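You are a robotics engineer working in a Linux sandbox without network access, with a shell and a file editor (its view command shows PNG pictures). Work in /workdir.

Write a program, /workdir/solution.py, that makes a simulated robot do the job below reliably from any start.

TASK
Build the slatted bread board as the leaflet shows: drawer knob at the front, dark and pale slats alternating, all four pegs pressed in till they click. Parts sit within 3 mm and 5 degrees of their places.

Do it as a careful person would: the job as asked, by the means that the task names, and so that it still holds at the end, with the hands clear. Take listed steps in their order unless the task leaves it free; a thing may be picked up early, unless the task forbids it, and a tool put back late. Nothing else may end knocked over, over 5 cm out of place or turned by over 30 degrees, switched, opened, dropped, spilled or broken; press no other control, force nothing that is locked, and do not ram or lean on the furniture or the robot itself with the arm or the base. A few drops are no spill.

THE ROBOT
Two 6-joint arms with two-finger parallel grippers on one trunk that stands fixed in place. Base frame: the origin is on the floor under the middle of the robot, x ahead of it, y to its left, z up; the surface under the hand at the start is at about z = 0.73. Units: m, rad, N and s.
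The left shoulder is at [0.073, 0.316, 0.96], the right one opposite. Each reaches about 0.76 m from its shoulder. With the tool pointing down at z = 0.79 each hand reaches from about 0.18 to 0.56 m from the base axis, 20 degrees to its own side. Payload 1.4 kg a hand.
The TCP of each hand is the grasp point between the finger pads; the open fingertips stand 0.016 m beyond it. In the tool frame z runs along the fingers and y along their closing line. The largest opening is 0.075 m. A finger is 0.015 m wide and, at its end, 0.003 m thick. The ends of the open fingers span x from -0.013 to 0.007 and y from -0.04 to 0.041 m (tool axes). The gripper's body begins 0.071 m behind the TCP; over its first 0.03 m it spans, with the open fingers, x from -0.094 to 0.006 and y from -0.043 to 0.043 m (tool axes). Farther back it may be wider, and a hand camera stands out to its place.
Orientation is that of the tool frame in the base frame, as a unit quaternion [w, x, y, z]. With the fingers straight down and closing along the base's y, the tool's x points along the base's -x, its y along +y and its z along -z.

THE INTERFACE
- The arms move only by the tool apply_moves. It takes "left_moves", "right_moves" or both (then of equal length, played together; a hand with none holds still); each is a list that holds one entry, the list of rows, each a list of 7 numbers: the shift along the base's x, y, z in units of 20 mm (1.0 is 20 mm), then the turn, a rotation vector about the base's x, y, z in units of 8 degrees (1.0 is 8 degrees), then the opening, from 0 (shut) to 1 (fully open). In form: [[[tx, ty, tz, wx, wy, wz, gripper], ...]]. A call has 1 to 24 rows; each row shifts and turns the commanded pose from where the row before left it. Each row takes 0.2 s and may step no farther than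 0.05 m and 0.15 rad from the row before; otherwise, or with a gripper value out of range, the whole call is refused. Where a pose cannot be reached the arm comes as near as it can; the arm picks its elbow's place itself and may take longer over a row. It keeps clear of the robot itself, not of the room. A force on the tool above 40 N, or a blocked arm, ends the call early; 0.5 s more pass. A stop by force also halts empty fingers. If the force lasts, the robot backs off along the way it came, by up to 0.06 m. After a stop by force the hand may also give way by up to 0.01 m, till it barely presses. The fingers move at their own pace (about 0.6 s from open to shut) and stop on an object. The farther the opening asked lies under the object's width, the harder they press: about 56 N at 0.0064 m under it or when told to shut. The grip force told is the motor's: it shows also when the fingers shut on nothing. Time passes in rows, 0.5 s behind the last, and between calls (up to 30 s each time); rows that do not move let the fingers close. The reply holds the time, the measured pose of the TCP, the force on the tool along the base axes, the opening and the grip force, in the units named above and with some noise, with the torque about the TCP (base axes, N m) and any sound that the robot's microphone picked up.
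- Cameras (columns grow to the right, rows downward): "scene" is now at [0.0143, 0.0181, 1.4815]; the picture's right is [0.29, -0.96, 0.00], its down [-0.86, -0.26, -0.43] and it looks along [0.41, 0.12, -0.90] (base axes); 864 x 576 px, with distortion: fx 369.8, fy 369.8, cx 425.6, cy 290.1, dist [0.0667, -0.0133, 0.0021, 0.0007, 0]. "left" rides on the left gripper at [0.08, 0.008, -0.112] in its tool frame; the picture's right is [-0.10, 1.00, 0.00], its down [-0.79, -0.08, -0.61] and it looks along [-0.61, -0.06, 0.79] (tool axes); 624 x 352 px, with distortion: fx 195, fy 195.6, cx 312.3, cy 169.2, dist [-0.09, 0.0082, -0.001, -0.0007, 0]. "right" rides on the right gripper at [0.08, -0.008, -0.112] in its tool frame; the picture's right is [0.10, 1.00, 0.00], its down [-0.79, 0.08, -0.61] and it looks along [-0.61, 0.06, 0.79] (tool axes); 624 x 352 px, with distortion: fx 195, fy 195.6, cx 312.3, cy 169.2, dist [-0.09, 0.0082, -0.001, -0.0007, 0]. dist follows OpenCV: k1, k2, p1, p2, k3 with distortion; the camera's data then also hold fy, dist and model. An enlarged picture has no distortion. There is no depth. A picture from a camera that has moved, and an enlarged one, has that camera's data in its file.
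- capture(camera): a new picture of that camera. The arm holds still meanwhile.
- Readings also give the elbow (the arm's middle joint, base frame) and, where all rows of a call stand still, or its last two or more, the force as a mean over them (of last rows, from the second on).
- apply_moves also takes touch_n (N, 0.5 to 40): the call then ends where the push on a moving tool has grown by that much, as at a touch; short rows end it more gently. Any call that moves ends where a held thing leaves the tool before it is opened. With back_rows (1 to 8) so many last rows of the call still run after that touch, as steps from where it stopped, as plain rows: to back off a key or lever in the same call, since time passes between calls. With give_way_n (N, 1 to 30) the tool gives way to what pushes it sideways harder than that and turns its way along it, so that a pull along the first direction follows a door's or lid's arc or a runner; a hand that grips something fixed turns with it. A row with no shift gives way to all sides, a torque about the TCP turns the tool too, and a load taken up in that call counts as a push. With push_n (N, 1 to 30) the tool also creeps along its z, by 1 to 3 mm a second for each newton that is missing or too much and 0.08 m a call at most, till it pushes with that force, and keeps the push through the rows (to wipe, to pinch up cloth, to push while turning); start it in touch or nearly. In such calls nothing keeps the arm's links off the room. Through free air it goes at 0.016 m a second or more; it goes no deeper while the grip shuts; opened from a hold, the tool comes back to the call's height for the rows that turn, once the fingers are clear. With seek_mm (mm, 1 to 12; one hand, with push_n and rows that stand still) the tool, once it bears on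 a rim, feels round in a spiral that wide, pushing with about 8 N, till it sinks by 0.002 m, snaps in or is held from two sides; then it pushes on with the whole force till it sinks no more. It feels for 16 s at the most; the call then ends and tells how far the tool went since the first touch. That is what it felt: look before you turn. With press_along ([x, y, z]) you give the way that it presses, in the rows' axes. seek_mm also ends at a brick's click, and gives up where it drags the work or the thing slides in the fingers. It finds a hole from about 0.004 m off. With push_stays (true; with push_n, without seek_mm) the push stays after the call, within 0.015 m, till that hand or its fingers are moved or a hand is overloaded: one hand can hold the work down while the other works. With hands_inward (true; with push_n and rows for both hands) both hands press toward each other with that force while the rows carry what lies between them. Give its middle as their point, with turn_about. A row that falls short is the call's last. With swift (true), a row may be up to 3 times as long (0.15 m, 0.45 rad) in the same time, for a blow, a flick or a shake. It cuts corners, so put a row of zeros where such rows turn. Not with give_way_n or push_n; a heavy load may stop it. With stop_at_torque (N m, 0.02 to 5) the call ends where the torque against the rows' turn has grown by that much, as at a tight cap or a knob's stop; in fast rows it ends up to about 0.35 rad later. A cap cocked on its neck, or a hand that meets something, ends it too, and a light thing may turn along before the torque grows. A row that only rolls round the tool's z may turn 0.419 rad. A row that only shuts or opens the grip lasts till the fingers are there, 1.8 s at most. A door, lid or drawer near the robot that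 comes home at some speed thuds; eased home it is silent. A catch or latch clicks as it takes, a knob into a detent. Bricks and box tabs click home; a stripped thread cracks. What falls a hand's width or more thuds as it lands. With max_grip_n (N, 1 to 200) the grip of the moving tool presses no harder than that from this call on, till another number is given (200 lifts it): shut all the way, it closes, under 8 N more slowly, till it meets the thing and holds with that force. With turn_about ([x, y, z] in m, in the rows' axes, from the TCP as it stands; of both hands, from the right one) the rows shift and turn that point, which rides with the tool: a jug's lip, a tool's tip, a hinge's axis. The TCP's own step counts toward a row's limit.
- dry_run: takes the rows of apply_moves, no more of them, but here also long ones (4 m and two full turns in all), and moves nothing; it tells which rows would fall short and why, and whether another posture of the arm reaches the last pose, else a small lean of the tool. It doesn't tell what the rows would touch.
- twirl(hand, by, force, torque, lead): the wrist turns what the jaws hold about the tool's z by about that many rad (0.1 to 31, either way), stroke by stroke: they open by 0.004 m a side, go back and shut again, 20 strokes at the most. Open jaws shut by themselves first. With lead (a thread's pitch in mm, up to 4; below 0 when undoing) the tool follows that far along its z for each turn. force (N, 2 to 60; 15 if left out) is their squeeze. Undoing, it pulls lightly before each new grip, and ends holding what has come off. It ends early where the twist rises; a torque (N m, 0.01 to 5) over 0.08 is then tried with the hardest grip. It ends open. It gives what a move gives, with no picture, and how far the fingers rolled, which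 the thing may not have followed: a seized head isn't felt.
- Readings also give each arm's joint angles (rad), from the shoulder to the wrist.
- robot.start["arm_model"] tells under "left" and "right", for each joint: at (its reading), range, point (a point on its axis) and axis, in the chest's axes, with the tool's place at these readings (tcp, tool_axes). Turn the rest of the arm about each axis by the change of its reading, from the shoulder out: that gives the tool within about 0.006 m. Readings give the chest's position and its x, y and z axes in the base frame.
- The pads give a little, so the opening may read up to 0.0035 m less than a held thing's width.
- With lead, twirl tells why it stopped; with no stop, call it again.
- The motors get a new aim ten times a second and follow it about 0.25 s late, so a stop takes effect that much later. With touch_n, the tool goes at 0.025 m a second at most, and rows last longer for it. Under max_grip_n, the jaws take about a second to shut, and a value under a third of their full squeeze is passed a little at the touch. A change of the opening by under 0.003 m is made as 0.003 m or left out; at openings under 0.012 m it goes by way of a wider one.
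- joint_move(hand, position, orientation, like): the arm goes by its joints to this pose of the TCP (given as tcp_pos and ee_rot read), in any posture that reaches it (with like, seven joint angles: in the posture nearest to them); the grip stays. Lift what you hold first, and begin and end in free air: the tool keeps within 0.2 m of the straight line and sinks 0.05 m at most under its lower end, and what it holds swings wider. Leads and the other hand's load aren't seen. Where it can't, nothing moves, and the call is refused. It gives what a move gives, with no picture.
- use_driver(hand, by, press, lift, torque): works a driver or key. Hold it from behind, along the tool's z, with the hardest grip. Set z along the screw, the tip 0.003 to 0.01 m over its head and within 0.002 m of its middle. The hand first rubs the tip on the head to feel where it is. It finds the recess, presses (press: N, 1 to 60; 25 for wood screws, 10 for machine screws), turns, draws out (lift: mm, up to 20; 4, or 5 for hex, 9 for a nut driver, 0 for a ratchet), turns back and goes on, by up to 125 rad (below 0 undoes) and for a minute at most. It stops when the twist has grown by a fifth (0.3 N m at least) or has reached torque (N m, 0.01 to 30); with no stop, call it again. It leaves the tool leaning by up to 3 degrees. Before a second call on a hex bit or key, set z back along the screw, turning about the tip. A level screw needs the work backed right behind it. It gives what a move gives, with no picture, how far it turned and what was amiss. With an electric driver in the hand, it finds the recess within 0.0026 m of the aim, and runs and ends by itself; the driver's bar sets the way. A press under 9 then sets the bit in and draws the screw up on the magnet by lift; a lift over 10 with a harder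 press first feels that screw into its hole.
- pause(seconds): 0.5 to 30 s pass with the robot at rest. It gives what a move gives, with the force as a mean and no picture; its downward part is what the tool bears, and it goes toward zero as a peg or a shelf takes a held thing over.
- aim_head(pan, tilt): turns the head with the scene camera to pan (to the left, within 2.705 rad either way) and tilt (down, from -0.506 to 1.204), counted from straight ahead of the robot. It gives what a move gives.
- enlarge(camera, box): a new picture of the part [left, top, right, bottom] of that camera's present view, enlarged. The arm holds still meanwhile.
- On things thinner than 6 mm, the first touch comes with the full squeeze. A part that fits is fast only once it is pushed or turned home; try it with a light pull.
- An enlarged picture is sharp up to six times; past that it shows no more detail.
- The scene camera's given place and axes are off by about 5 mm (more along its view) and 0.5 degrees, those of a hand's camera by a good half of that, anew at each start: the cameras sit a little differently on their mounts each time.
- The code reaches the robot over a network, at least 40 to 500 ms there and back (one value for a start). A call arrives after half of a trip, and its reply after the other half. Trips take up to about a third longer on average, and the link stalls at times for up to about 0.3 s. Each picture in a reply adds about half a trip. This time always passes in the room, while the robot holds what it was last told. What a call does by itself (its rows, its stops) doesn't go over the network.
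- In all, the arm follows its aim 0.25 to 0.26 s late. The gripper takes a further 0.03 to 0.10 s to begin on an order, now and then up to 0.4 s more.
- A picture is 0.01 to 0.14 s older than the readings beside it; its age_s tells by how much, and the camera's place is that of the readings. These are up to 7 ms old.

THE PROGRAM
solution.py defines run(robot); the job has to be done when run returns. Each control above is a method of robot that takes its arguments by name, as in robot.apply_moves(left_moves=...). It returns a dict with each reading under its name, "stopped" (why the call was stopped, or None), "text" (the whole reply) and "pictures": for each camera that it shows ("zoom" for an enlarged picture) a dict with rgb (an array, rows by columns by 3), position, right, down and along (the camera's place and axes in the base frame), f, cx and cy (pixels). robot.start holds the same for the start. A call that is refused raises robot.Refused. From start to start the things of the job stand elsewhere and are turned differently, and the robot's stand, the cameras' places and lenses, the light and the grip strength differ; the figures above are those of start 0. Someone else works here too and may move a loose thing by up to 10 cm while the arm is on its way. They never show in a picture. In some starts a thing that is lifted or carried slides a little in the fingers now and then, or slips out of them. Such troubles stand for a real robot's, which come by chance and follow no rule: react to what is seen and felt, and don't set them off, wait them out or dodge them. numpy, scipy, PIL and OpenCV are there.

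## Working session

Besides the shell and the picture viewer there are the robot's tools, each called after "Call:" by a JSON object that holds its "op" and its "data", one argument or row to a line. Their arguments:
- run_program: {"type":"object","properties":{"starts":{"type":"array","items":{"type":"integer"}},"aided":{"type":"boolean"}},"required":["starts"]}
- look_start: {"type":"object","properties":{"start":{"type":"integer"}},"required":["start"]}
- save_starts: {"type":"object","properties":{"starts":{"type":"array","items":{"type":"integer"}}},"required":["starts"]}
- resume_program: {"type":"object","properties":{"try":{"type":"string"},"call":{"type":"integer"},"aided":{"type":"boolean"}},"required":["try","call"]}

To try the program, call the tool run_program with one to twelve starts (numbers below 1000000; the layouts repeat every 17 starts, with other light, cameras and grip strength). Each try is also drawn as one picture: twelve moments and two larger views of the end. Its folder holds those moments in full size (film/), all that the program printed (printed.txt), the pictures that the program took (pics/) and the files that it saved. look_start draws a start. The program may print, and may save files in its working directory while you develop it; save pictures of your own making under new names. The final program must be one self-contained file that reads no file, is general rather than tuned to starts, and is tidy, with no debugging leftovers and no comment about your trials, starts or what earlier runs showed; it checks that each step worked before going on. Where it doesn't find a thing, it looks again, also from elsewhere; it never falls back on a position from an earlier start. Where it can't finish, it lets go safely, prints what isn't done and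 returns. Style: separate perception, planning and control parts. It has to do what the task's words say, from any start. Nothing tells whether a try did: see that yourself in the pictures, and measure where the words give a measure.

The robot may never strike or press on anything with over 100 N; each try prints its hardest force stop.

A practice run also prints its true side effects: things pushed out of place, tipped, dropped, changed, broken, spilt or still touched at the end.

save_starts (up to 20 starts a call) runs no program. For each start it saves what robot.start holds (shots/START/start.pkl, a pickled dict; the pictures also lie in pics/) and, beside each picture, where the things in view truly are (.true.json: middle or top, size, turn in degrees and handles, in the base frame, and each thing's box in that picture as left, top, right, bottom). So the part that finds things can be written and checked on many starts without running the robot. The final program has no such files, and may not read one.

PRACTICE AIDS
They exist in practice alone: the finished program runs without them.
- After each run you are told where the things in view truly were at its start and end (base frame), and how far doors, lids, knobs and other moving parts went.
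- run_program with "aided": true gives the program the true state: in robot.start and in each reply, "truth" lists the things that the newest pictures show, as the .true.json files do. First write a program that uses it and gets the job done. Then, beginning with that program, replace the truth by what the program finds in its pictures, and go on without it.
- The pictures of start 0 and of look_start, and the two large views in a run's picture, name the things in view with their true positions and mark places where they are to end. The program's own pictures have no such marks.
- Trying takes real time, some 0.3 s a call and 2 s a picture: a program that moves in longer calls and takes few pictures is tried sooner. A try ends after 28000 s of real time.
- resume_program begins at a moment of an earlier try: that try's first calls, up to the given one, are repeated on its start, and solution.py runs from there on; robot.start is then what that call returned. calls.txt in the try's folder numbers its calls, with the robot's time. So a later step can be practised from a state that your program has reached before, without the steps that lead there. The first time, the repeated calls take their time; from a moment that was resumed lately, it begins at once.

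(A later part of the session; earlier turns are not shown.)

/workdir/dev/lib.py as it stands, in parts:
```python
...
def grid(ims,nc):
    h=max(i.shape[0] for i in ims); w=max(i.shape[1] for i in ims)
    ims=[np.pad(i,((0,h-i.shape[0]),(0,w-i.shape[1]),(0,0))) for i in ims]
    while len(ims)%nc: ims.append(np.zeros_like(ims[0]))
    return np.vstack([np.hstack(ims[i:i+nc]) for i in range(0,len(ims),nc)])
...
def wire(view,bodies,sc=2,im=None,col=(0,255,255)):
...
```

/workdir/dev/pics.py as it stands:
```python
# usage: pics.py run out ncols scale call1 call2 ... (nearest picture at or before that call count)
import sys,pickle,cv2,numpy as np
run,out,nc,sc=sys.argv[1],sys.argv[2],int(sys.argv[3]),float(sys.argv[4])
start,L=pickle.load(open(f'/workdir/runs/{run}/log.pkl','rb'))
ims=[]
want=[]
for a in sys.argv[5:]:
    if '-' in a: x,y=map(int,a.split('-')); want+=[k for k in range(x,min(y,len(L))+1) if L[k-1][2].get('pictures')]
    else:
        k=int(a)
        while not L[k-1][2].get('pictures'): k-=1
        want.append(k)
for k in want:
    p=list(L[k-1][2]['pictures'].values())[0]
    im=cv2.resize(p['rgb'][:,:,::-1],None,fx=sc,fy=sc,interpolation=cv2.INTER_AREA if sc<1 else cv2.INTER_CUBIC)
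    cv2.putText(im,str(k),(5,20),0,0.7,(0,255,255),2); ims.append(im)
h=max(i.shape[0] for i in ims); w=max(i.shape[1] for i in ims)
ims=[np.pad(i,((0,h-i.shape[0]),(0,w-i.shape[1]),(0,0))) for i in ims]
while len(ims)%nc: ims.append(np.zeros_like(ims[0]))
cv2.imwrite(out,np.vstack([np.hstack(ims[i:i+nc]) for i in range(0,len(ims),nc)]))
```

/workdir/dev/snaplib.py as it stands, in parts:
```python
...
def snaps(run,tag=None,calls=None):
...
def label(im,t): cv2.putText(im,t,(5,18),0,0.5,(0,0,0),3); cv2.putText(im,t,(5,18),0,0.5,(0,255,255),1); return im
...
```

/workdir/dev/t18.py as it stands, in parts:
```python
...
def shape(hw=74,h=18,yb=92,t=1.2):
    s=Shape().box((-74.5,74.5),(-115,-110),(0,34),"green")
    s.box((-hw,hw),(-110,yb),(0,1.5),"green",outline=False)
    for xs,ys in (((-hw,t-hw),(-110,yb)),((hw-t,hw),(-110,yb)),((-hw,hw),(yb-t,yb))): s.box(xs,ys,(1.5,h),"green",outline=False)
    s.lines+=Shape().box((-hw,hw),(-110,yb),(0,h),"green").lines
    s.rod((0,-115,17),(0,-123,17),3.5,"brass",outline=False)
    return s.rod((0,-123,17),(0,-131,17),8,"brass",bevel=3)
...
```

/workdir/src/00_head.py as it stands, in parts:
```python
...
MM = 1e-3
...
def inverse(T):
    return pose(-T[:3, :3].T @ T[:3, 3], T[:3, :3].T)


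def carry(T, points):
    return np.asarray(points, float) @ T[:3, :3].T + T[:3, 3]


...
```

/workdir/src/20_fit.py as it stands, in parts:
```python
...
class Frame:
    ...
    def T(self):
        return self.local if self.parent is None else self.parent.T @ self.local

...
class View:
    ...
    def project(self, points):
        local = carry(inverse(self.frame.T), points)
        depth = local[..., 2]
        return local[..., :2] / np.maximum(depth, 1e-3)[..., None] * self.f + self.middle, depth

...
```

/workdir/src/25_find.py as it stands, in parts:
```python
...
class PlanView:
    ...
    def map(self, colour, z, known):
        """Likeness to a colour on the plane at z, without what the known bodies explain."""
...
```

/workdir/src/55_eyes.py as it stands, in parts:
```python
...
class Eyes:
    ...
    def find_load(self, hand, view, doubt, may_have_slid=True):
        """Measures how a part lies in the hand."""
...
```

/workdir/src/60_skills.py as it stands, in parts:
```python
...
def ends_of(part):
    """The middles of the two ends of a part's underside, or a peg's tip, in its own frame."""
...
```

View /workdir/tmp/a.png

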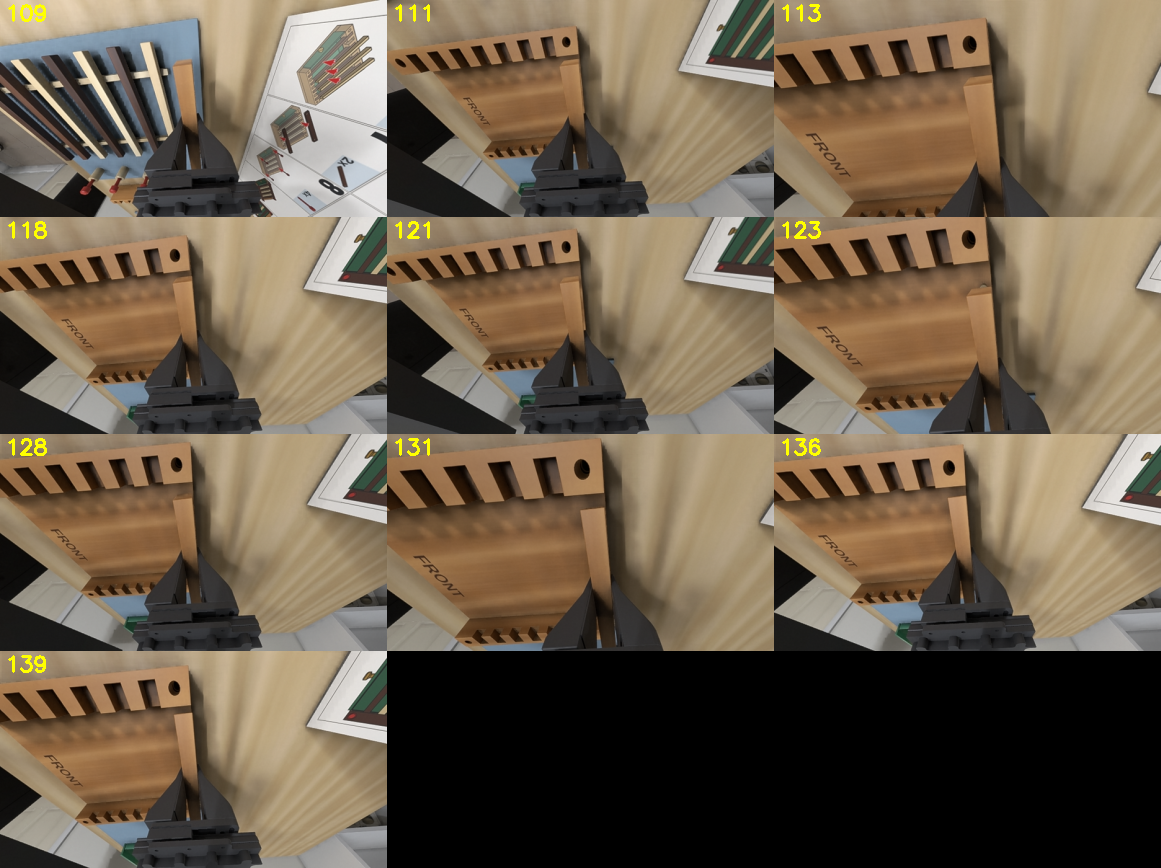

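```bash
cd /workdir/dev; cat > t36.py <<'EOF'
# overlay of the model after find_load / at is_below
from snaplib import *
import sys
run=sys.argv[1]; calls=list(map(int,sys.argv[3:])); sc=float(sys.argv[2]); ims=[]
lib.note=say
for s in snaps(run,'find_load',calls):
    hand,view=s.args[:2]
    s.eyes.find_load(*s.args,**s.kw)
    print(s.k,'tcp in part',inverse(hand.load.local)[:3,3]/MM,'cam in part',carry(inverse(hand.load.T),hand.camera.T[:3,3])/MM)
    im=wire(view,s.table.bodies+hand.bodies,sc)
    raw=cv2.resize(view.rgb[:,:,::-1],None,fx=sc,fy=sc,interpolation=cv2.INTER_CUBIC)
    ends=carry(hand.load.T,ends_of(hand.load)); e=ends[np.linalg.norm(ends-hand.camera.T[:3,3],axis=1).argmin()]
    u,v=(view.project(e)[0]*sc).astype(int); u=np.clip(u,150,im.shape[1]-150); v=np.clip(v+40,160,im.shape[0]-160)
    ims+=[label(raw[v-160:v+160,u-150:u+150].copy(),str(s.k)),im[v-160:v+160,u-150:u+150]]
cv2.imwrite('../tmp/a.png',grid(ims,4))
EOF
python3 t36.py 010_start9 2 109 111 113 121 123 131
```

```text
   held 1.0 [ 1. 16.] [ 1.18 -0.09 -0.01 -0.05  0.26 -0.22]
109 tcp in part [ 0.09 13.68 30.53] cam in part [ 10.11  90.7  139.62]
   held 0.48 [ 0.78 18.  ] [-1.68  0.11 -0.04  0.02 -0.17  0.07]
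   held 0.84 [ 0.84 19.  ] [3.95 0.1  0.15 0.07 1.02 0.22]
111 tcp in part [-0.02  9.91 30.77] cam in part [  9.58  88.9  138.49]
   held 0.79 [ 0.79 29.  ] [1.03 0.07 0.05 0.02 1.44 0.08]
113 tcp in part [-0.1   9.13 30.86] cam in part [  9.37  90.81 136.57]
   held 0.15 [ 0.74 27.  ] [ 0.02 -0.18  0.12 -0.05 -0.2  -0.04]
   held 0.63 [ 0.63 30.  ] [ 5.8   0.27 -1.8   0.24  3.72  0.97]
121 tcp in part [-0.3   3.8  29.68] cam in part [  7.36  92.31 129.9 ]
   held 0.24 [ 0.68 47.  ] [-0.76  0.02 -0.15  0.01  0.   -0.01]
   held 0.44 [ 0.65 52.  ] [ 3.27  0.1  -1.14  0.11  1.28  0.12]
123 tcp in part [-0.3   3.8  29.68] cam in part [  7.36  92.32 129.91]
   held 0.74 [ 0.74 42.  ] [-0.78  0.26  0.37  0.07 -0.05  0.05]
131 tcp in part [-0.59  4.61 29.96] cam in part [  6.88  93.04 130.28]
```

View /workdir/tmp/a.png

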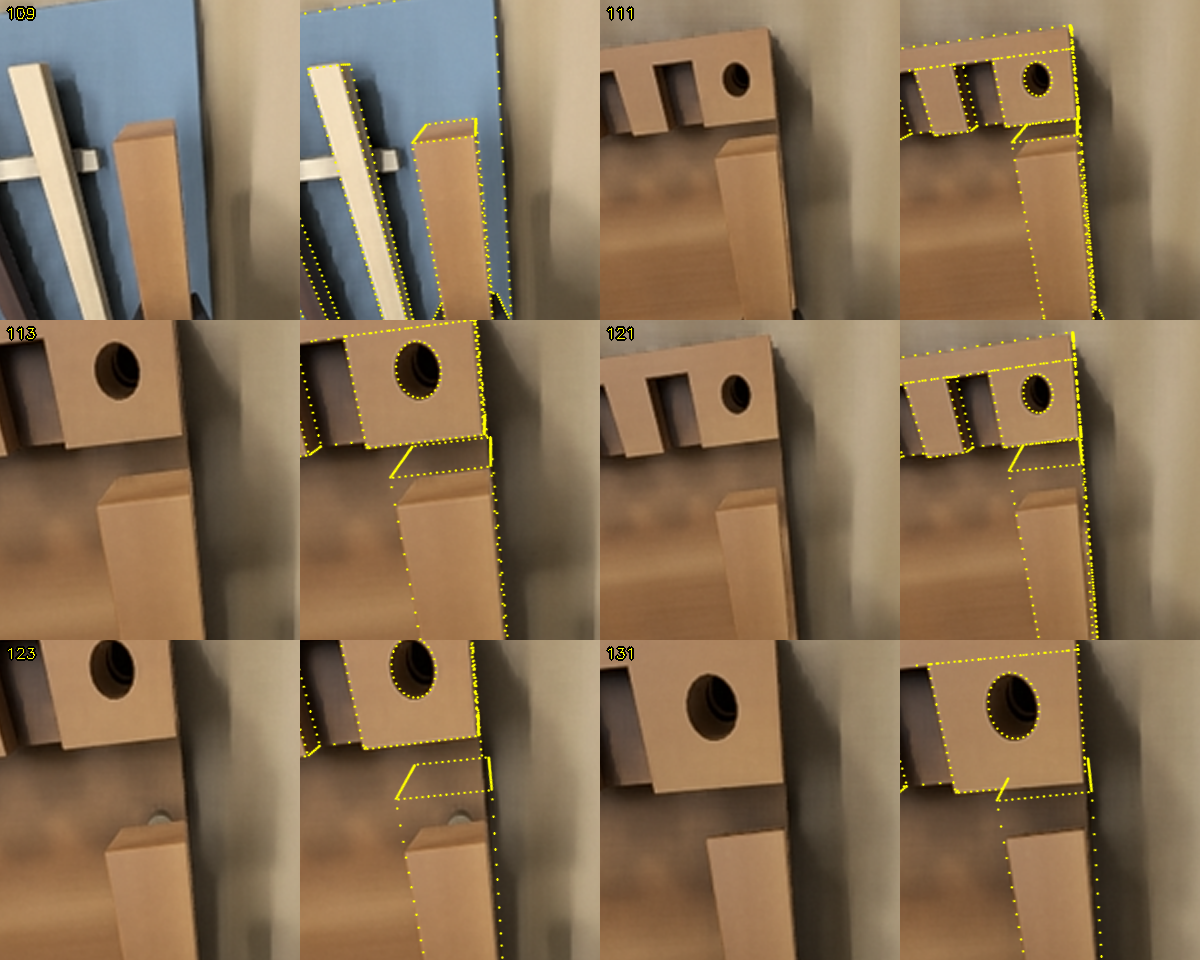

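```bash
cd /workdir; cat runs/010_start1/notes.txt | cut -c1-150; cd dev; cat > t37.py <<'EOF'
# full overlay of the model before (yellow) find_load
from snaplib import *
import sys
run=sys.argv[1]; tag=sys.argv[2]; sc=float(sys.argv[3]); nc=int(sys.argv[4]); calls=list(map(int,sys.argv[5:])); ims=[]; last=None
for s in snaps(run,tag,calls):
    if s.k==last: continue
    last=s.k
    hand=next((a for a in s.args if isinstance(a,Hand)),None) or next(h for h in s.hands if s.view.frame is h.camera)
    ims.append(label(wire(s.view,s.table.bodies+hand.bodies,sc),str(s.k)))
cv2.imwrite('../tmp/a.png',grid(ims,nc))
EOF
python3 t37.py 010_start1 find_load 1.1 2 23 25 27 29
```

```text
9 8 MOVE right rail right 0.38 0 False w 24.00 p 5.00
17 36 seen rail 0.85 [  0.9 402. ] [-0.6 -0.8 -2.3 -0.6  0.3  0.3]
19 39 seen rail 0.82 [  0.8 396. ] [-0.1 -0.1 -0.5 -0.1  0.1  0.1]
21 44 shut 23.70 [ 0.   0.9 -1.   0.2 -0.1 -0.1]
23 47 held 0.84 [  0.8 109. ] [ 0.2 -0.3  1.3 -0.  -0.7 -0.2]
25 51 seen base 0.85 [  0.8 126. ] [ 0.1  0.1 -0.  -0.  -0.  -0. ]
25 51 held 0.13 [  0.1 109. ] [-2.   0.2 -0.1  0.1  0.4  0.1]
25 51 held 0.27 [  0.3 110. ] [-1.  -1.1  0.2 -0.4  9.8  0.1]
26 54 SETBACK something holds the right hand back
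29 58 held 0.15 [  0.1 108. ] [-2.6 -0.   0.   0.   0.2  0. ]
29 58 held 0.31 [  0.3 117. ] [-4.6  0.4  2.2 -0.1  7.2  0.7]
30 61 SETBACK something holds the right hand back
33 65 held 0.14 [  0.1 105. ] [-3.2  0.1 -0.4  0.   0.2 -0. ]
33 65 held 0.27 [  0.3 122. ] [-1.5  0.7  0.1  0.2  9.4  0.6]
34 69 SETBACK something holds the right hand back
37 73 look? 0.34 683 [ 2.7  1.   0.9 -0.2 -0.   0.1]
37 73 look? 0.31 690 [-3.4  6.8  5.7 -0.5 -0.2 -0.3]
37 73 SETBACK the right camera doesn't show what it should
40 79 look? 0.29 579 [ 1.  -2.7  3.   0.2 -0.   0.3]
40 79 look? 0.27 568 [ 1.4  1.4  3.7  0.5 -0.4  0.6]
```

View /workdir/tmp/a.png

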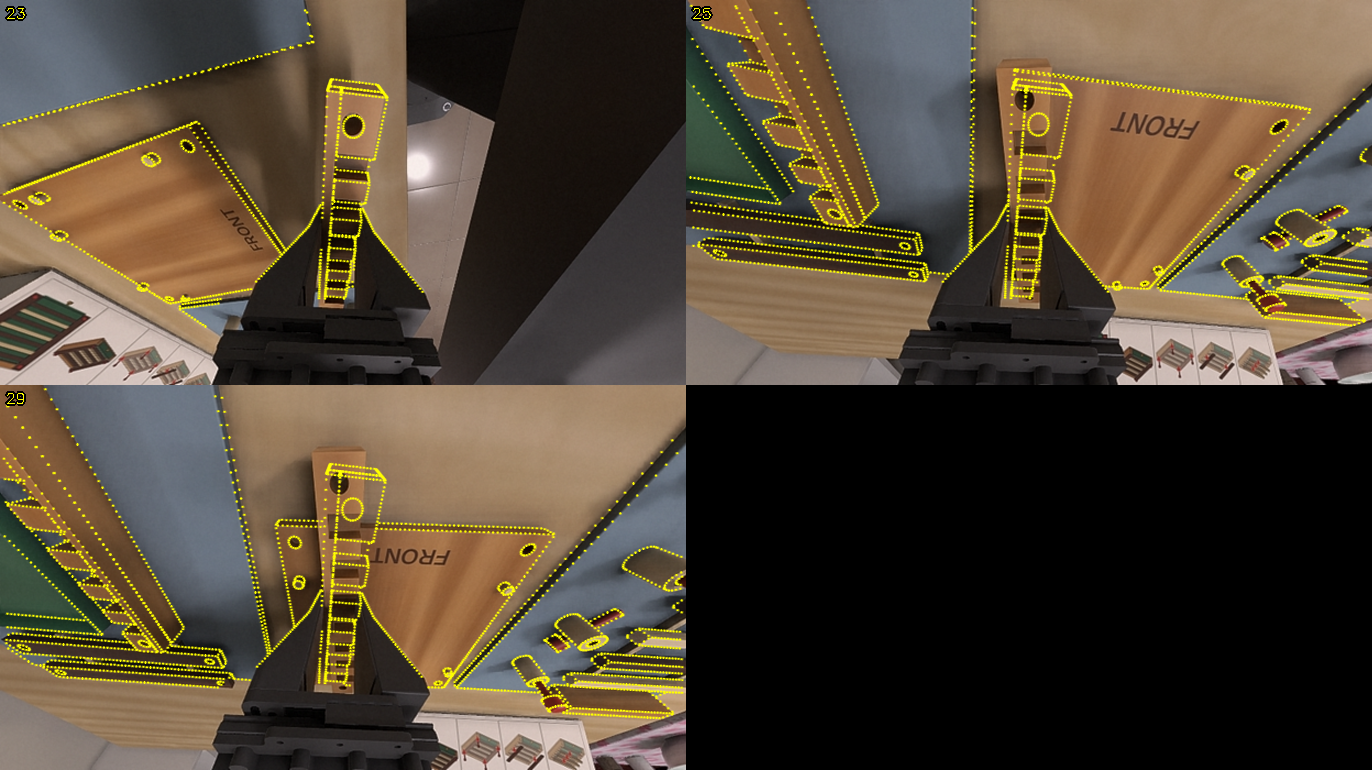

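```bash
cd /workdir/dev; cat > t38.py <<'EOF'
from lib import *
run,side=sys.argv[1:3]; a,b=map(int,sys.argv[3:5])
start,L=pickle.load(open(f'/workdir/runs/{run}/log.pkl','rb'))
for k in range(a,b+1):
    n,kw,r=L[k-1]
    if side+'_width' in r and n!='enlarge': print(k,n,len(kw.get(side+'_moves',[[]])[0]),round(r['time_s'],1),np.array(r[side+'_tcp_pos'])*1e3,'w',r[side+'_width'],'g',r[side+'_finger_force'],'F',r[side+'_wrist_force'],'T',r[side+'_torque'],r['stopped'] or '', 'REACH' if 'reach' in r['text'] else '')
EOF
python3 t38.py 010_start1 right 19 34; python3 pics.py 010_start1 ../tmp/a.png 2 1.0 23 25; python3 - <<'EOF'
import cv2
im=cv2.imread('/workdir/tmp/a.png'); h,w=im.shape[:2]; w//=2
import numpy as np
cv2.imwrite('/workdir/tmp/a.png',cv2.resize(np.hstack([im[30:300,230:400],im[30:300,w+230:w+400]]),None,fx=3.5,fy=3.5,interpolation=cv2.INTER_CUBIC))
EOF
```

```text
20 apply_moves 4 42.5 [249.3  37.9 763.1] w 0.0439 g 0.1 F [-0.5, -0.2, 0.7] T [-0.04, 0.04, 0.03]  
21 apply_moves 1 44.4 [249.4  37.6 763. ] w 0.0237 g 55.7 F [-0.3, 1.1, 1.2] T [-0.19, 0.11, 0.01]  
22 apply_moves 6 46.6 [249.5  35.1 805.3] w 0.0237 g 55.6 F [-0.1, -0.6, -2.4] T [-0.01, -0.01, -0.01]  
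24 apply_moves 13 51.3 [423.  -12.3 800.1] w 0.0231 g 56.0 F [-1.7, -1.4, -1.5] T [-0.01, 0.04, 0.04]  
26 apply_moves 3 54.2 [422.2 -12.7 797.9] w 0.0229 g 56.5 F [2.1, 1.1, 15.8] T [-0.07, -0.01, 0.06]  
27 apply_moves 4 56.0 [422.2 -14.8 819.7] w 0.0231 g 55.7 F [0.1, -1.2, -2.2] T [0.04, 0.02, 0.01]  
28 apply_moves 5 58.2 [382.9  17.1 793.5] w 0.0229 g 56.4 F [-0.2, 0.0, 0.2] T [0.01, -0.08, -0.01]  
30 apply_moves 3 61.0 [380.8  17.4 790.4] w 0.0229 g 56.2 F [0.9, -1.0, 21.0] T [-0.15, -0.12, 0.02]  
31 apply_moves 4 62.9 [380.5  15.2 810.3] w 0.0229 g 56.2 F [-0.8, -0.8, -2.2] T [0.01, 0.0, 0.01]  
32 apply_moves 6 65.3 [384.4 -42.8 792.9] w 0.0229 g 55.9 F [-0.4, 11.9, 6.3] T [0.39, 0.05, 0.22]  
34 apply_moves 6 68.7 [381.  -48.7 783.4] w 0.0231 g 56.3 F [-5.5, 9.0, 29.5] T [0.39, -0.62, 0.23]  
```

View /workdir/tmp/a.png

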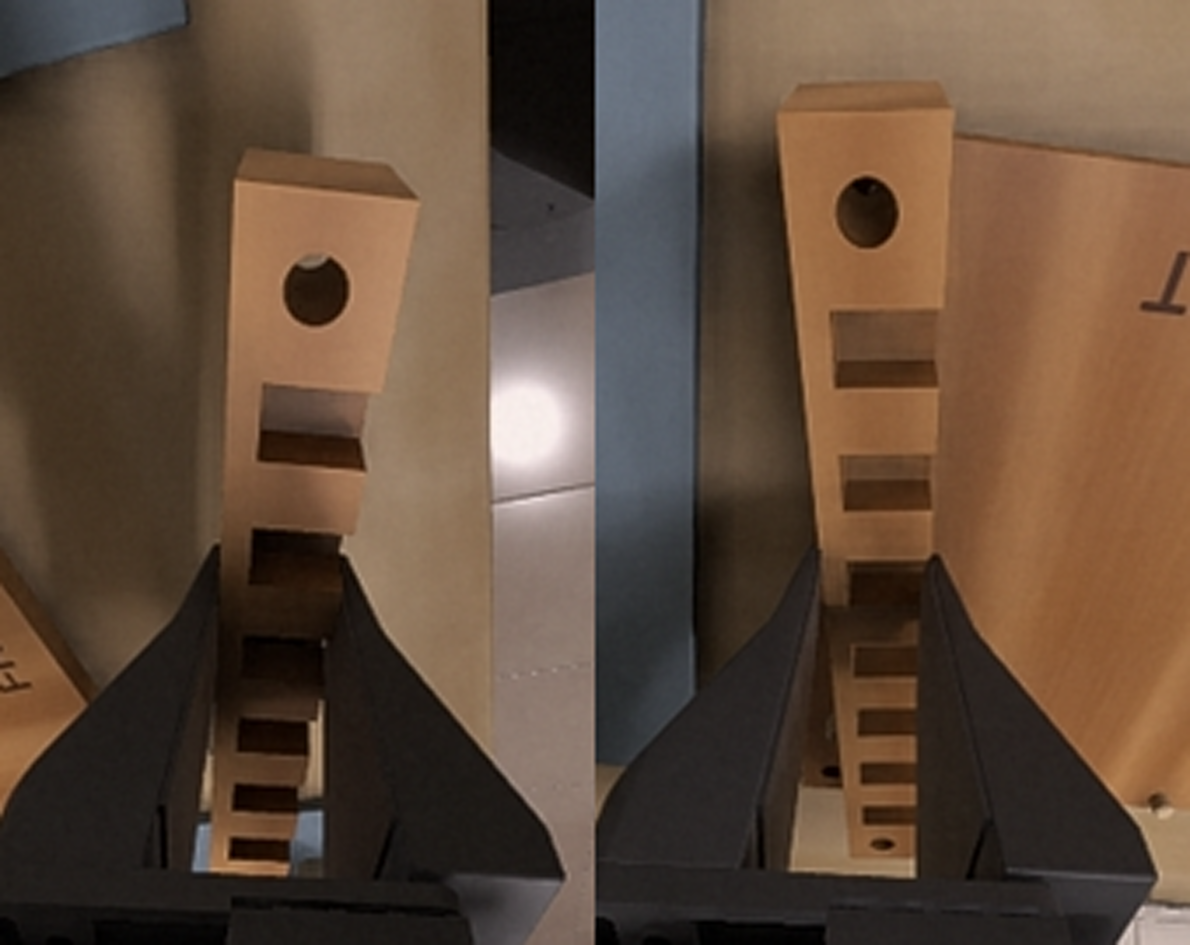

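```bash
cd /workdir; awk '$1>=170 && $1<=220' runs/010_start14/notes.txt | cut -c1-130; cd dev; python3 t36.py 010_start14 2 179 181 183 191 193 202 204 212 214 >/dev/null
```

```text
170 265 board 0.75 [ 0.1 -0.2  0.   0.  -0.  -0.1]
170 265 check drawer 0.79 [-0.  -0.3 -0.4]
170 265 MOVE dark slat 7 left 0.08 0 False w 12.00 p 0.00
172 270 seen dark 0.83 [ 0.8 53. ] [ 0.1 -0.5  0.  -0.  -0.   0.1]
174 272 seen dark 0.87 [ 0.9 52. ] [-0.2  0.3  0.  -0.  -0.  -0.1]
176 275 shut 11.00 [ 1.1 -0.2  0.2 -0.1 -0.1 -0. ]
178 277 held 1.00 [ 1. 23.] [ 0.8 -0.  -0.  -0.   0.   0. ]
181 286 seen base 0.92 [  0.9 311. ] [-0.4  0.2 -0.   0.   0.  -0. ]
181 286 held 0.86 [ 0.9 22. ] [ 0.2 -0.1 -0.  -0.  -0.1  0.1]
184 289 seen base 0.90 [  0.9 296. ] [ 0.1 -0.   0.   0.  -0.  -0.1]
184 289 held 0.71 [ 0.8 23. ] [-0.2  0.  -0.1  0.  -0.   0. ]
185 291 aimed [-0.5 -0.2 -0.4 -0.3 -0.2 -0.1]
187 298 felt [-3.1  3.4  6.8 -2.8  3.4  5.4]
188 298 gate 2.30 [-2.6  1.8  8.  -2.8  1.8  7.7 -2.8  1.8  7.8]
191 302 seen base 0.93 [  0.9 311. ] [-0.7  0.5 -0.   0.   0.   0.2]
191 302 held 0.88 [ 0.9 17. ] [-0.1  0.  -0.   0.   0.  -0. ]
193 304 seen base 0.91 [  0.9 298. ] [ 0.5 -0.3  0.  -0.  -0.  -0.1]
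193 304 held 0.82 [ 0.9 23. ] [-0.  -0.  -0.   0.  -0.1 -0.1]
196 308 aimed [ 0.4 -0.4  0.3  0.8 -0.4 -0.2]
198 314 felt [-2.3  4.   8.  -2.2  4.   5.6]
199 314 gate 2.60 [-2.3  2.8  7.9 -2.5  2.8  7.3 -2.5  2.8  7.3]
202 319 seen base 0.93 [  0.9 312. ] [-0.3  0.4  0.   0.   0.   0.1]
202 319 held 0.94 [ 0.9 18. ] [-0.1  0.  -0.   0.  -0.   0.1]
205 322 seen base 0.91 [  0.9 290. ] [-0.1  0.   0.  -0.  -0.  -0.1]
205 322 held 0.82 [ 0.8 23. ] [ 0.1  0.   0.1  0.  -0.2  0. ]
206 324 aimed [0.1 0.2 1.  0.2 0.2 0.4]
208 331 felt [-0.9  1.7  7.  -1.2  1.7  5.2]
209 331 gate 2.90 [-1.1 -0.2  5.6 -1.3 -0.2  5.7 -1.3 -0.2  5.7]
212 335 seen base 0.90 [  0.9 312. ] [-0.3  0.2  0.   0.   0.   0.1]
212 335 held 0.82 [ 0.8 22. ] [ 0.1 -0.   0.  -0.  -0.1  0.1]
214 337 seen base 0.89 [  0.9 270. ] [ 0.3 -0.2  0.  -0.  -0.  -0.1]
214 337 held 0.96 [ 1. 27.] [ 0.2  0.1  0.2  0.  -0.4  0.1]
216 340 aimed [-0.1  0.1 -1.1  0.   0.1 -0.9]
218 347 felt [ 0.6  0.   0.1  0.7  0.  -0.9]
219 347 gate 3.20 [ 0.1 -0.6 -1.2  0.2 -0.7 -0.9  0.3 -0.7 -1. ]
```

View /workdir/tmp/a.png

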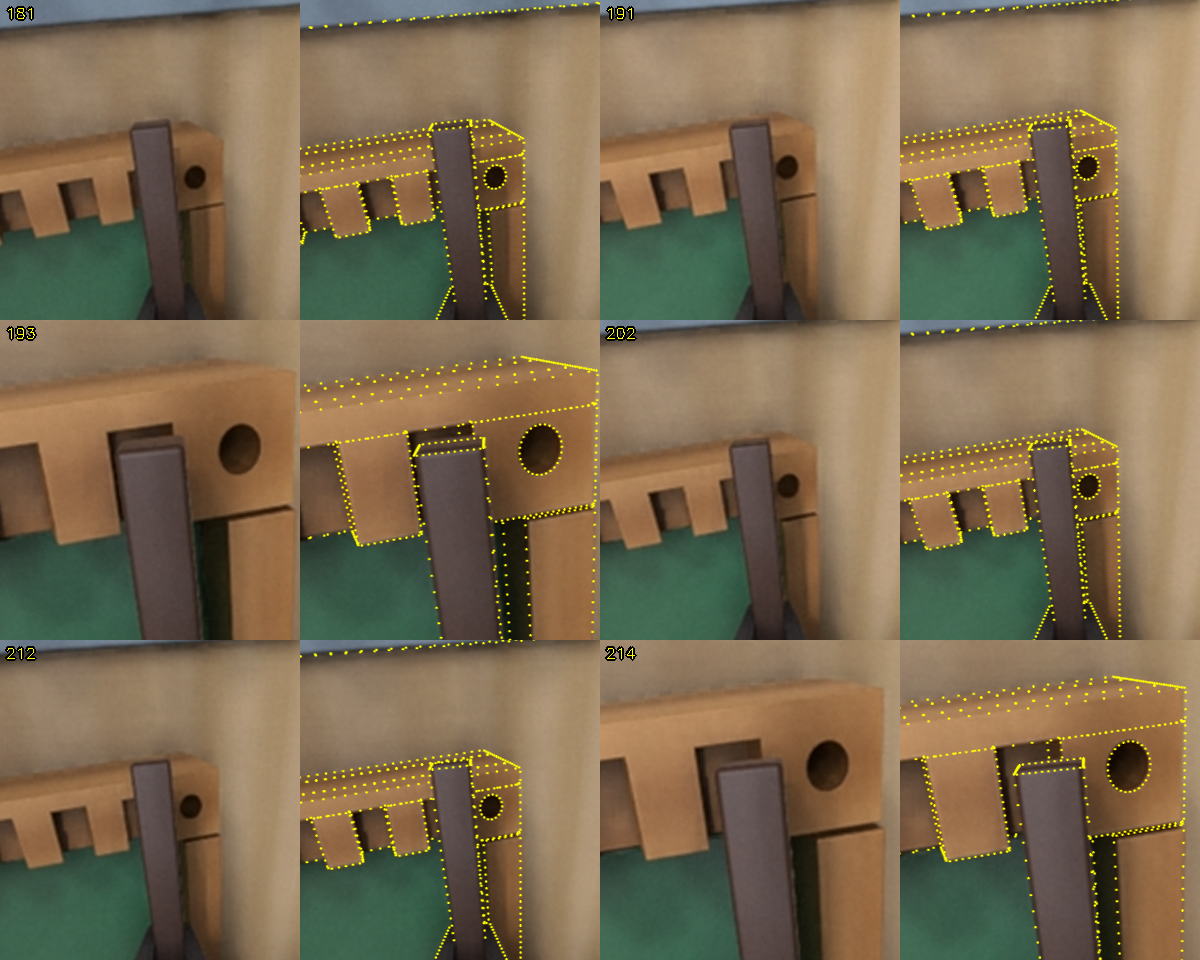

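```bash
cd /workdir/dev; cat > t39.py <<'EOF'
# crops round the fingers of given pictures
import sys,pickle,cv2,numpy as np
from lib import grid
ims=[]
for a in sys.argv[3:]:
    run,ks=a.split(':'); start,L=pickle.load(open(f'/workdir/runs/{run}/log.pkl','rb'))
    for k in map(int,ks.split(',')):
        while not L[k-1][2].get('pictures'): k-=1
        im=list(L[k-1][2]['pictures'].values())[0]['rgb'][20:330,210:420,::-1]
        im=cv2.resize(im,None,fx=float(sys.argv[2]),fy=float(sys.argv[2]),interpolation=cv2.INTER_CUBIC)
        im=(255*(im/255.)**0.75).astype(np.uint8)
        cv2.putText(im,f'{run[9:]}:{k}',(5,20),0,0.7,(0,255,255),2); ims.append(im)
cv2.imwrite('../tmp/a.png',grid(ims,int(sys.argv[1])))
EOF
python3 t39.py 4 1.7 010_start14:188,199,209,219,311,320,330,339; python3 t38.py 010_start14 left 185 220
```

```text
185 apply_moves 1 290.8 [467.3 104.3 799. ] w 0.011 g 57.9 F [3.7, -1.4, -1.2] T [-0.01, 0.0, -0.03]  
186 apply_moves 24 296.4 [467.4 110.1 789.9] w 0.011 g 57.9 F [-3.3, 1.2, 6.7] T [-0.21, 0.02, -0.06]  
187 apply_moves 2 297.6 [467.  109.9 788.8] w 0.011 g 58.3 F [-3.4, 1.4, 13.2] T [-0.32, 0.09, -0.07]  
189 apply_moves 4 299.7 [470.5 107.9 800.9] w 0.011 g 58.4 F [2.0, -0.5, -0.8] T [0.02, -0.03, 0.0]  
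190 apply_moves 6 301.8 [469.3 123.4 814.1] w 0.011 g 57.3 F [0.8, 0.4, -0.8] T [-0.03, 0.02, 0.0]  
192 apply_moves 4 304.1 [466.8 105.5 800.5] w 0.011 g 57.8 F [1.5, -0.5, 0.3] T [-0.01, 0.02, -0.01]  
194 apply_moves 1 305.8 [466.6 105.8 798.9] w 0.011 g 57.8 F [-1.0, 0.9, 0.1] T [0.0, 0.02, 0.03]  
195 apply_moves 1 306.7 [467.  105.5 798.2] w 0.011 g 57.8 F [-0.8, 0.9, 1.0] T [0.0, -0.04, -0.01]  
196 apply_moves 1 307.7 [468.  104.6 798.8] w 0.011 g 57.6 F [-0.6, 0.8, 0.3] T [-0.01, 0.01, -0.03]  
197 apply_moves 24 313.2 [467.6 110.9 789.6] w 0.011 g 58.2 F [-3.3, 2.1, 7.2] T [-0.32, 0.02, -0.05]  
198 apply_moves 2 314.4 [467.7 110.9 789.1] w 0.011 g 58.6 F [-3.4, 1.3, 12.6] T [-0.29, 0.06, -0.04]  
200 apply_moves 4 316.5 [470.8 108.4 801.2] w 0.011 g 58.4 F [-0.4, -0.5, -0.6] T [0.04, -0.01, 0.02]  
201 apply_moves 6 318.6 [469.3 121.9 812.4] w 0.011 g 58.1 F [1.1, 0.3, -0.5] T [0.0, 0.01, -0.03]  
203 apply_moves 4 321.0 [468.5 104.8 801.1] w 0.011 g 58.0 F [-0.1, 0.5, 0.0] T [0.01, 0.01, -0.02]  
204 apply_moves 1 321.9 [468.6 104.4 800.3] w 0.011 g 58.3 F [-1.1, 0.4, 0.5] T [-0.02, -0.02, -0.01]  
206 apply_moves 1 323.5 [469.  104.4 799.6] w 0.011 g 58.0 F [-1.6, 0.8, 0.6] T [-0.01, 0.03, 0.03]  
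207 apply_moves 24 329.1 [468.4 108.8 789.7] w 0.011 g 57.7 F [-2.7, 2.1, 6.0] T [-0.22, 0.0, -0.08]  
208 apply_moves 4 330.6 [469.2 108.9 788.4] w 0.011 g 57.5 F [-1.7, 0.1, 11.5] T [-0.28, 0.09, -0.08]  
210 apply_moves 4 332.8 [469.9 107.8 801.9] w 0.011 g 57.7 F [-0.2, 0.9, -0.7] T [0.01, 0.02, -0.04]  
211 apply_moves 6 334.9 [468.6 122.2 811.8] w 0.011 g 58.1 F [0.6, 1.0, 0.3] T [0.01, 0.06, 0.0]  
213 apply_moves 4 337.4 [468.9 104.7 801.6] w 0.011 g 57.2 F [-1.5, 1.0, -0.8] T [-0.02, 0.03, -0.02]  
215 apply_moves 1 339.1 [468.2 103.7 800.1] w 0.011 g 58.1 F [-1.4, 1.3, -0.3] T [-0.01, -0.03, 0.01]  
216 apply_moves 1 340.1 [468.5 104.  798.3] w 0.011 g 58.1 F [0.5, -0.1, 0.5] T [0.02, 0.04, -0.01]  
217 apply_moves 24 345.6 [468.5 108.1 788.6] w 0.011 g 58.1 F [-3.2, 0.8, -0.1] T [0.03, -0.02, 0.02]  
218 apply_moves 4 347.2 [470.4 106.8 782.3] w 0.011 g 57.9 F [-4.5, 1.9, 0.5] T [0.01, -0.01, -0.01]  
220 apply_moves 1 349.3 [469.7 107.2 781.6] w 0.0179 g 0.0 F [0.9, -0.1, 1.0] T [0.01, -0.01, 0.0]  
```

View /workdir/tmp/a.png

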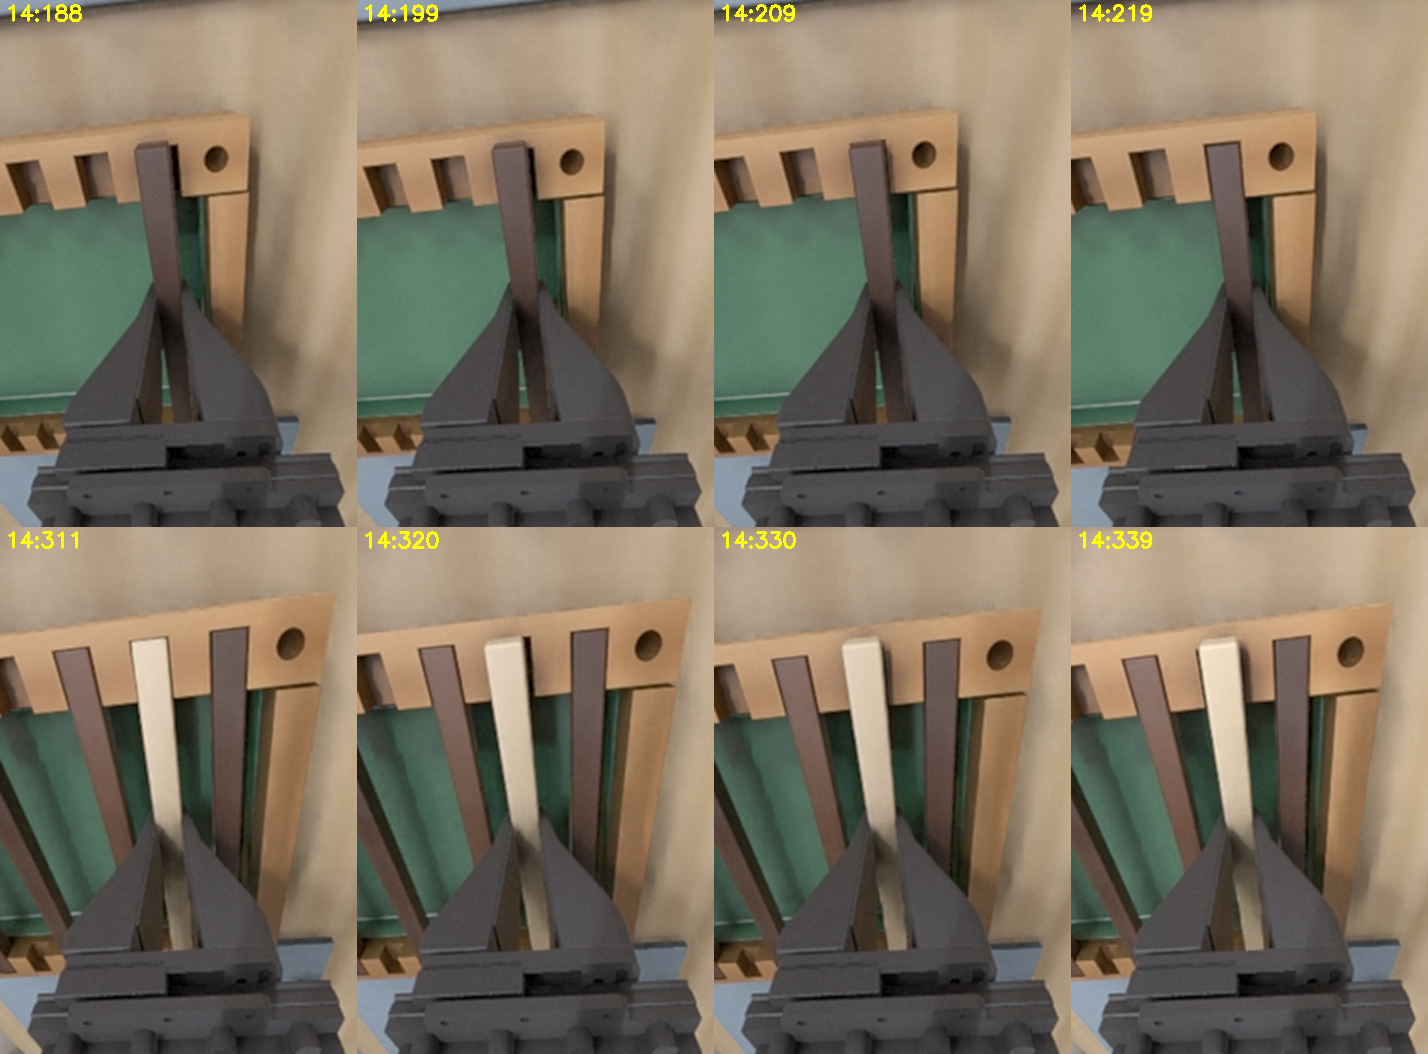

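```bash
cd /workdir; awk '$1>=447 && $1<=500' runs/010_start11/notes.txt | cut -c1-130; cd dev; python3 t38.py 010_start11 right 462 477; python3 t37.py 010_start11 "find_load" 1.1 2 459 461 463 469 481 483
```

```text
447 656 gate 4.00 [-0.1 -0.3  1.1 -0.1 -0.3  0.9 -0.1 -0.2  1.1]
451 662 board 0.91 [-0.3 -0.3 -0.   0.   0.   0. ]
451 662 check drawer 0.78 [ 0.4 -0.  -0.1]
451 662 check keeper 0.98 [-0.3 -0.4  0.2]
451 662 check keeper 0.93 [-0.1 -0.5  0. ]
451 662 MOVE back right peg right 0.28 0 False w 16.00 p 20.00
453 667 seen peg 0.95 [ 0.9 20. ] [ 0.  -0.1 -0.   0.   0.   0. ]
455 669 seen peg 0.84 [ 0.8 25. ] [-0.1  0.  -0.   0.   0.   0. ]
457 672 shut 14.60 [-1.7 -1.3 -1.3 -0.2  0.  -0.1]
459 674 held 0.81 [ 0.8 27. ] [-1.9  0.2  0.1 -0.4 -0.7  0.1]
461 678 seen base 0.74 [  0.7 577. ] [ 0.3 -0.1 -0.   0.  -0.  -0.1]
461 678 seen keeper 0.93 [  0.9 134. ] [-0.3  0.4 -0.   0.  -0.  -0.1]
461 678 held 0.86 [ 0.9 28. ] [-0.3 -0.   0.  -0.1 -0.1  0. ]
464 681 seen base 0.84 [  0.8 744. ] [-0.5 -0.2 -0.  -0.  -0.   0. ]
464 681 seen keeper 0.92 [  0.9 112. ] [ 0.1 -0.3 -0.   0.  -0.   0.1]
464 681 held 0.87 [ 0.9 63. ] [-0.4  0.1  0.2 -0.2  0.   0. ]
465 683 aimed [0.4 0.2 0.1]
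466 687 felt [-0.5  0.6 19.4]
467 687 gate 23.20 [-0.2  1.  18.7]
470 689 seen base 0.74 [  0.7 681. ] [ 1.8  0.3 -0.  -0.   0.  -0.1]
470 689 held 0.85 [ 0.8 53. ] [-0.2  0.1  0.2  0.1 -0.  -0.1]
471 691 aimed [0.  0.2 0.7]
472 693 felt [-0.2 -0.4 15.3]
473 693 gate 14.00 [-0.3  0.8 16.4]
475 702 felt [-0.1  0.3 15.4]
476 702 gate 14.00 [-0.1 -0.4 17.2]
479 707 seen base 0.69 [  0.7 575. ] [ 0.7 -0.1  0.  -0.   0.  -0.5]
479 707 seen keeper 0.86 [  0.9 131. ] [-0.5  0.  -0.  -0.  -0.  -1.3]
479 707 held 0.86 [ 0.9 28. ] [ 0.1 -0.1  0.1  0.4  0.  -0.1]
481 709 seen base 0.76 [  0.8 588. ] [ 1.2  0.3 -0.  -0.   0.   0.1]
481 709 seen keeper 0.91 [  0.9 109. ] [-0.1 -0.5 -0.  -0.  -0.  -0.2]
481 709 held 0.90 [ 0.9 62. ] [-0.2  0.1  0.  -0.1  0.4 -0. ]
484 712 aimed [-0.3 -0.4 -1.7]
485 717 felt [ 1.1  0.2 19.9]
486 717 gate 23.50 [ 1.  -0.9 19.1]
488 718 seen base 0.61 [  0.6 668. ] [ 0.2 -0.5  0.  -0.   0.   0. ]
488 718 held 0.89 [ 0.9 53. ] [-0.1  0.   0.1 -0.  -0.   0. ]
491 722 aimed [-0.3 -0.1 -1.2]
492 723 felt [-0.9  0.5 16.4]
493 723 gate 14.30 [-0.6 -1.3 18.6]
495 733 felt [ 0.4  2.2 16.2]
496 733 gate 14.30 [ 1.4 -0.3 18. ]
499 737 seen base 0.68 [  0.7 549. ] [-1.2 -0.5  0.   0.   0.  -0.2]
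499 737 seen keeper 0.83 [  0.8 119. ] [-0.1  1.2  0.  -0.  -0.  -0.9]
499 737 held 0.89 [ 0.9 28. ] [ 0.  -0.   0.1  0.1 -0.1  0. ]
462 apply_moves 3 680.3 [ 483.1 -134.5  850.6] w 0.0146 g 50.9 F [2.4, -0.3, 1.0] T [0.04, 0.06, 0.03]  
463 apply_moves 1 681.1 [ 483.3 -135.1  850.3] w 0.0146 g 51.6 F [-0.9, 0.3, 0.0] T [0.01, -0.01, 0.02]  
465 apply_moves 1 683.0 [ 483.8 -134.4  847.8] w 0.0146 g 50.8 F [0.5, 0.1, 0.5] T [-0.01, -0.02, -0.03]  
466 apply_moves 18 687.2 [ 487.1 -122.1  842.5] w 0.0146 g 50.9 F [-2.6, -1.4, 0.2] T [0.01, -0.03, 0.02]  
468 apply_moves 1 688.5 [ 487.3 -122.6  844.5] w 0.0146 g 51.1 F [-1.0, -0.2, -0.3] T [0.04, 0.0, -0.02]  
469 apply_moves 1 689.3 [ 488.2 -123.3  844.8] w 0.0146 g 51.0 F [-3.2, -1.5, -1.3] T [0.03, -0.04, 0.01]  
471 apply_moves 2 691.2 [ 488.5 -126.5  843.7] w 0.0146 g 50.9 F [1.2, -0.4, 0.5] T [-0.02, 0.02, 0.01]  
472 apply_moves 4 692.7 [ 488.1 -127.   838.7] w 0.0146 g 50.6 F [0.7, 1.4, 10.6] T [-0.06, 0.02, 0.05]  
474 apply_moves 24 698.6 [ 488.7 -128.6  840.1] w 0.0146 g 51.3 F [-3.8, -0.1, -0.1] T [0.05, 0.01, -0.06]  
475 apply_moves 16 702.5 [ 488.4 -126.7  838.8] w 0.0146 g 50.9 F [0.3, 0.0, 11.3] T [-0.02, -0.01, 0.05]  
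477 apply_moves 5 704.7 [ 488.  -126.   859.4] w 0.0146 g 51.3 F [0.3, -1.2, -1.0] T [0.03, -0.04, 0.06]  
```

View /workdir/tmp/a.png

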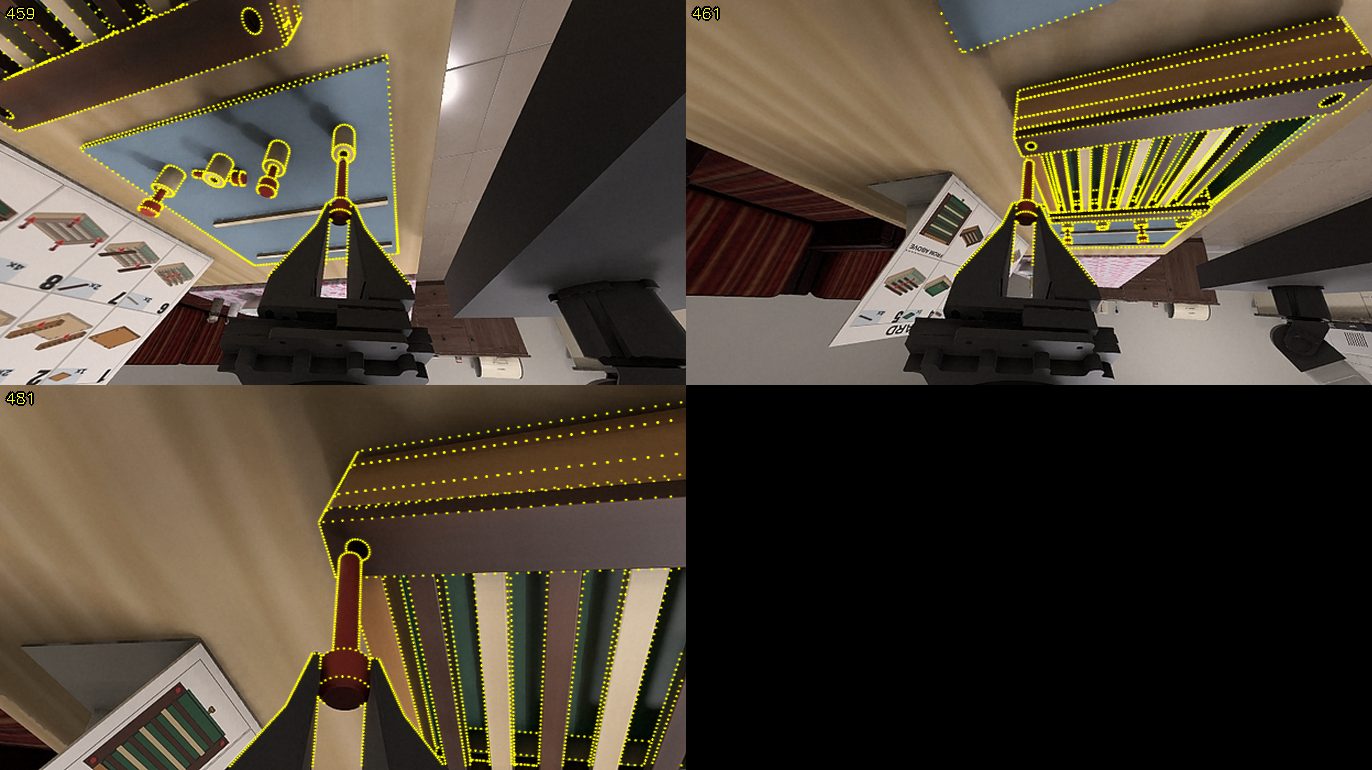

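```bash
cd /workdir; ls runs; grep -l -i "peg" runs/*/notes.txt runs/*/printed.txt | xargs grep -c -i "MOVE.*peg"
```

```text
002_start1
003_start0
004_start0
005_start10
005_start11
005_start13
005_start4
006_start2
007_start12
007_start2
007_start7
008_start0
008_start12
008_start2
008_start7
009_start0
009_start10
009_start13
009_start2
009_start4
009_start5
010_start1
010_start11
010_start14
010_start15
010_start16
010_start3
010_start6
010_start7
010_start8
010_start9
runs/009_start2/notes.txt:4
runs/009_start4/notes.txt:2
runs/010_start11/notes.txt:1
runs/003_start0/printed.txt:0
runs/010_start1/printed.txt:0
runs/010_start11/printed.txt:0
runs/010_start14/printed.txt:0
runs/010_start15/printed.txt:0
runs/010_start16/printed.txt:0
runs/010_start3/printed.txt:0
runs/010_start6/printed.txt:0
runs/010_start7/printed.txt:0
runs/010_start8/printed.txt:0
runs/010_start9/printed.txt:0
```

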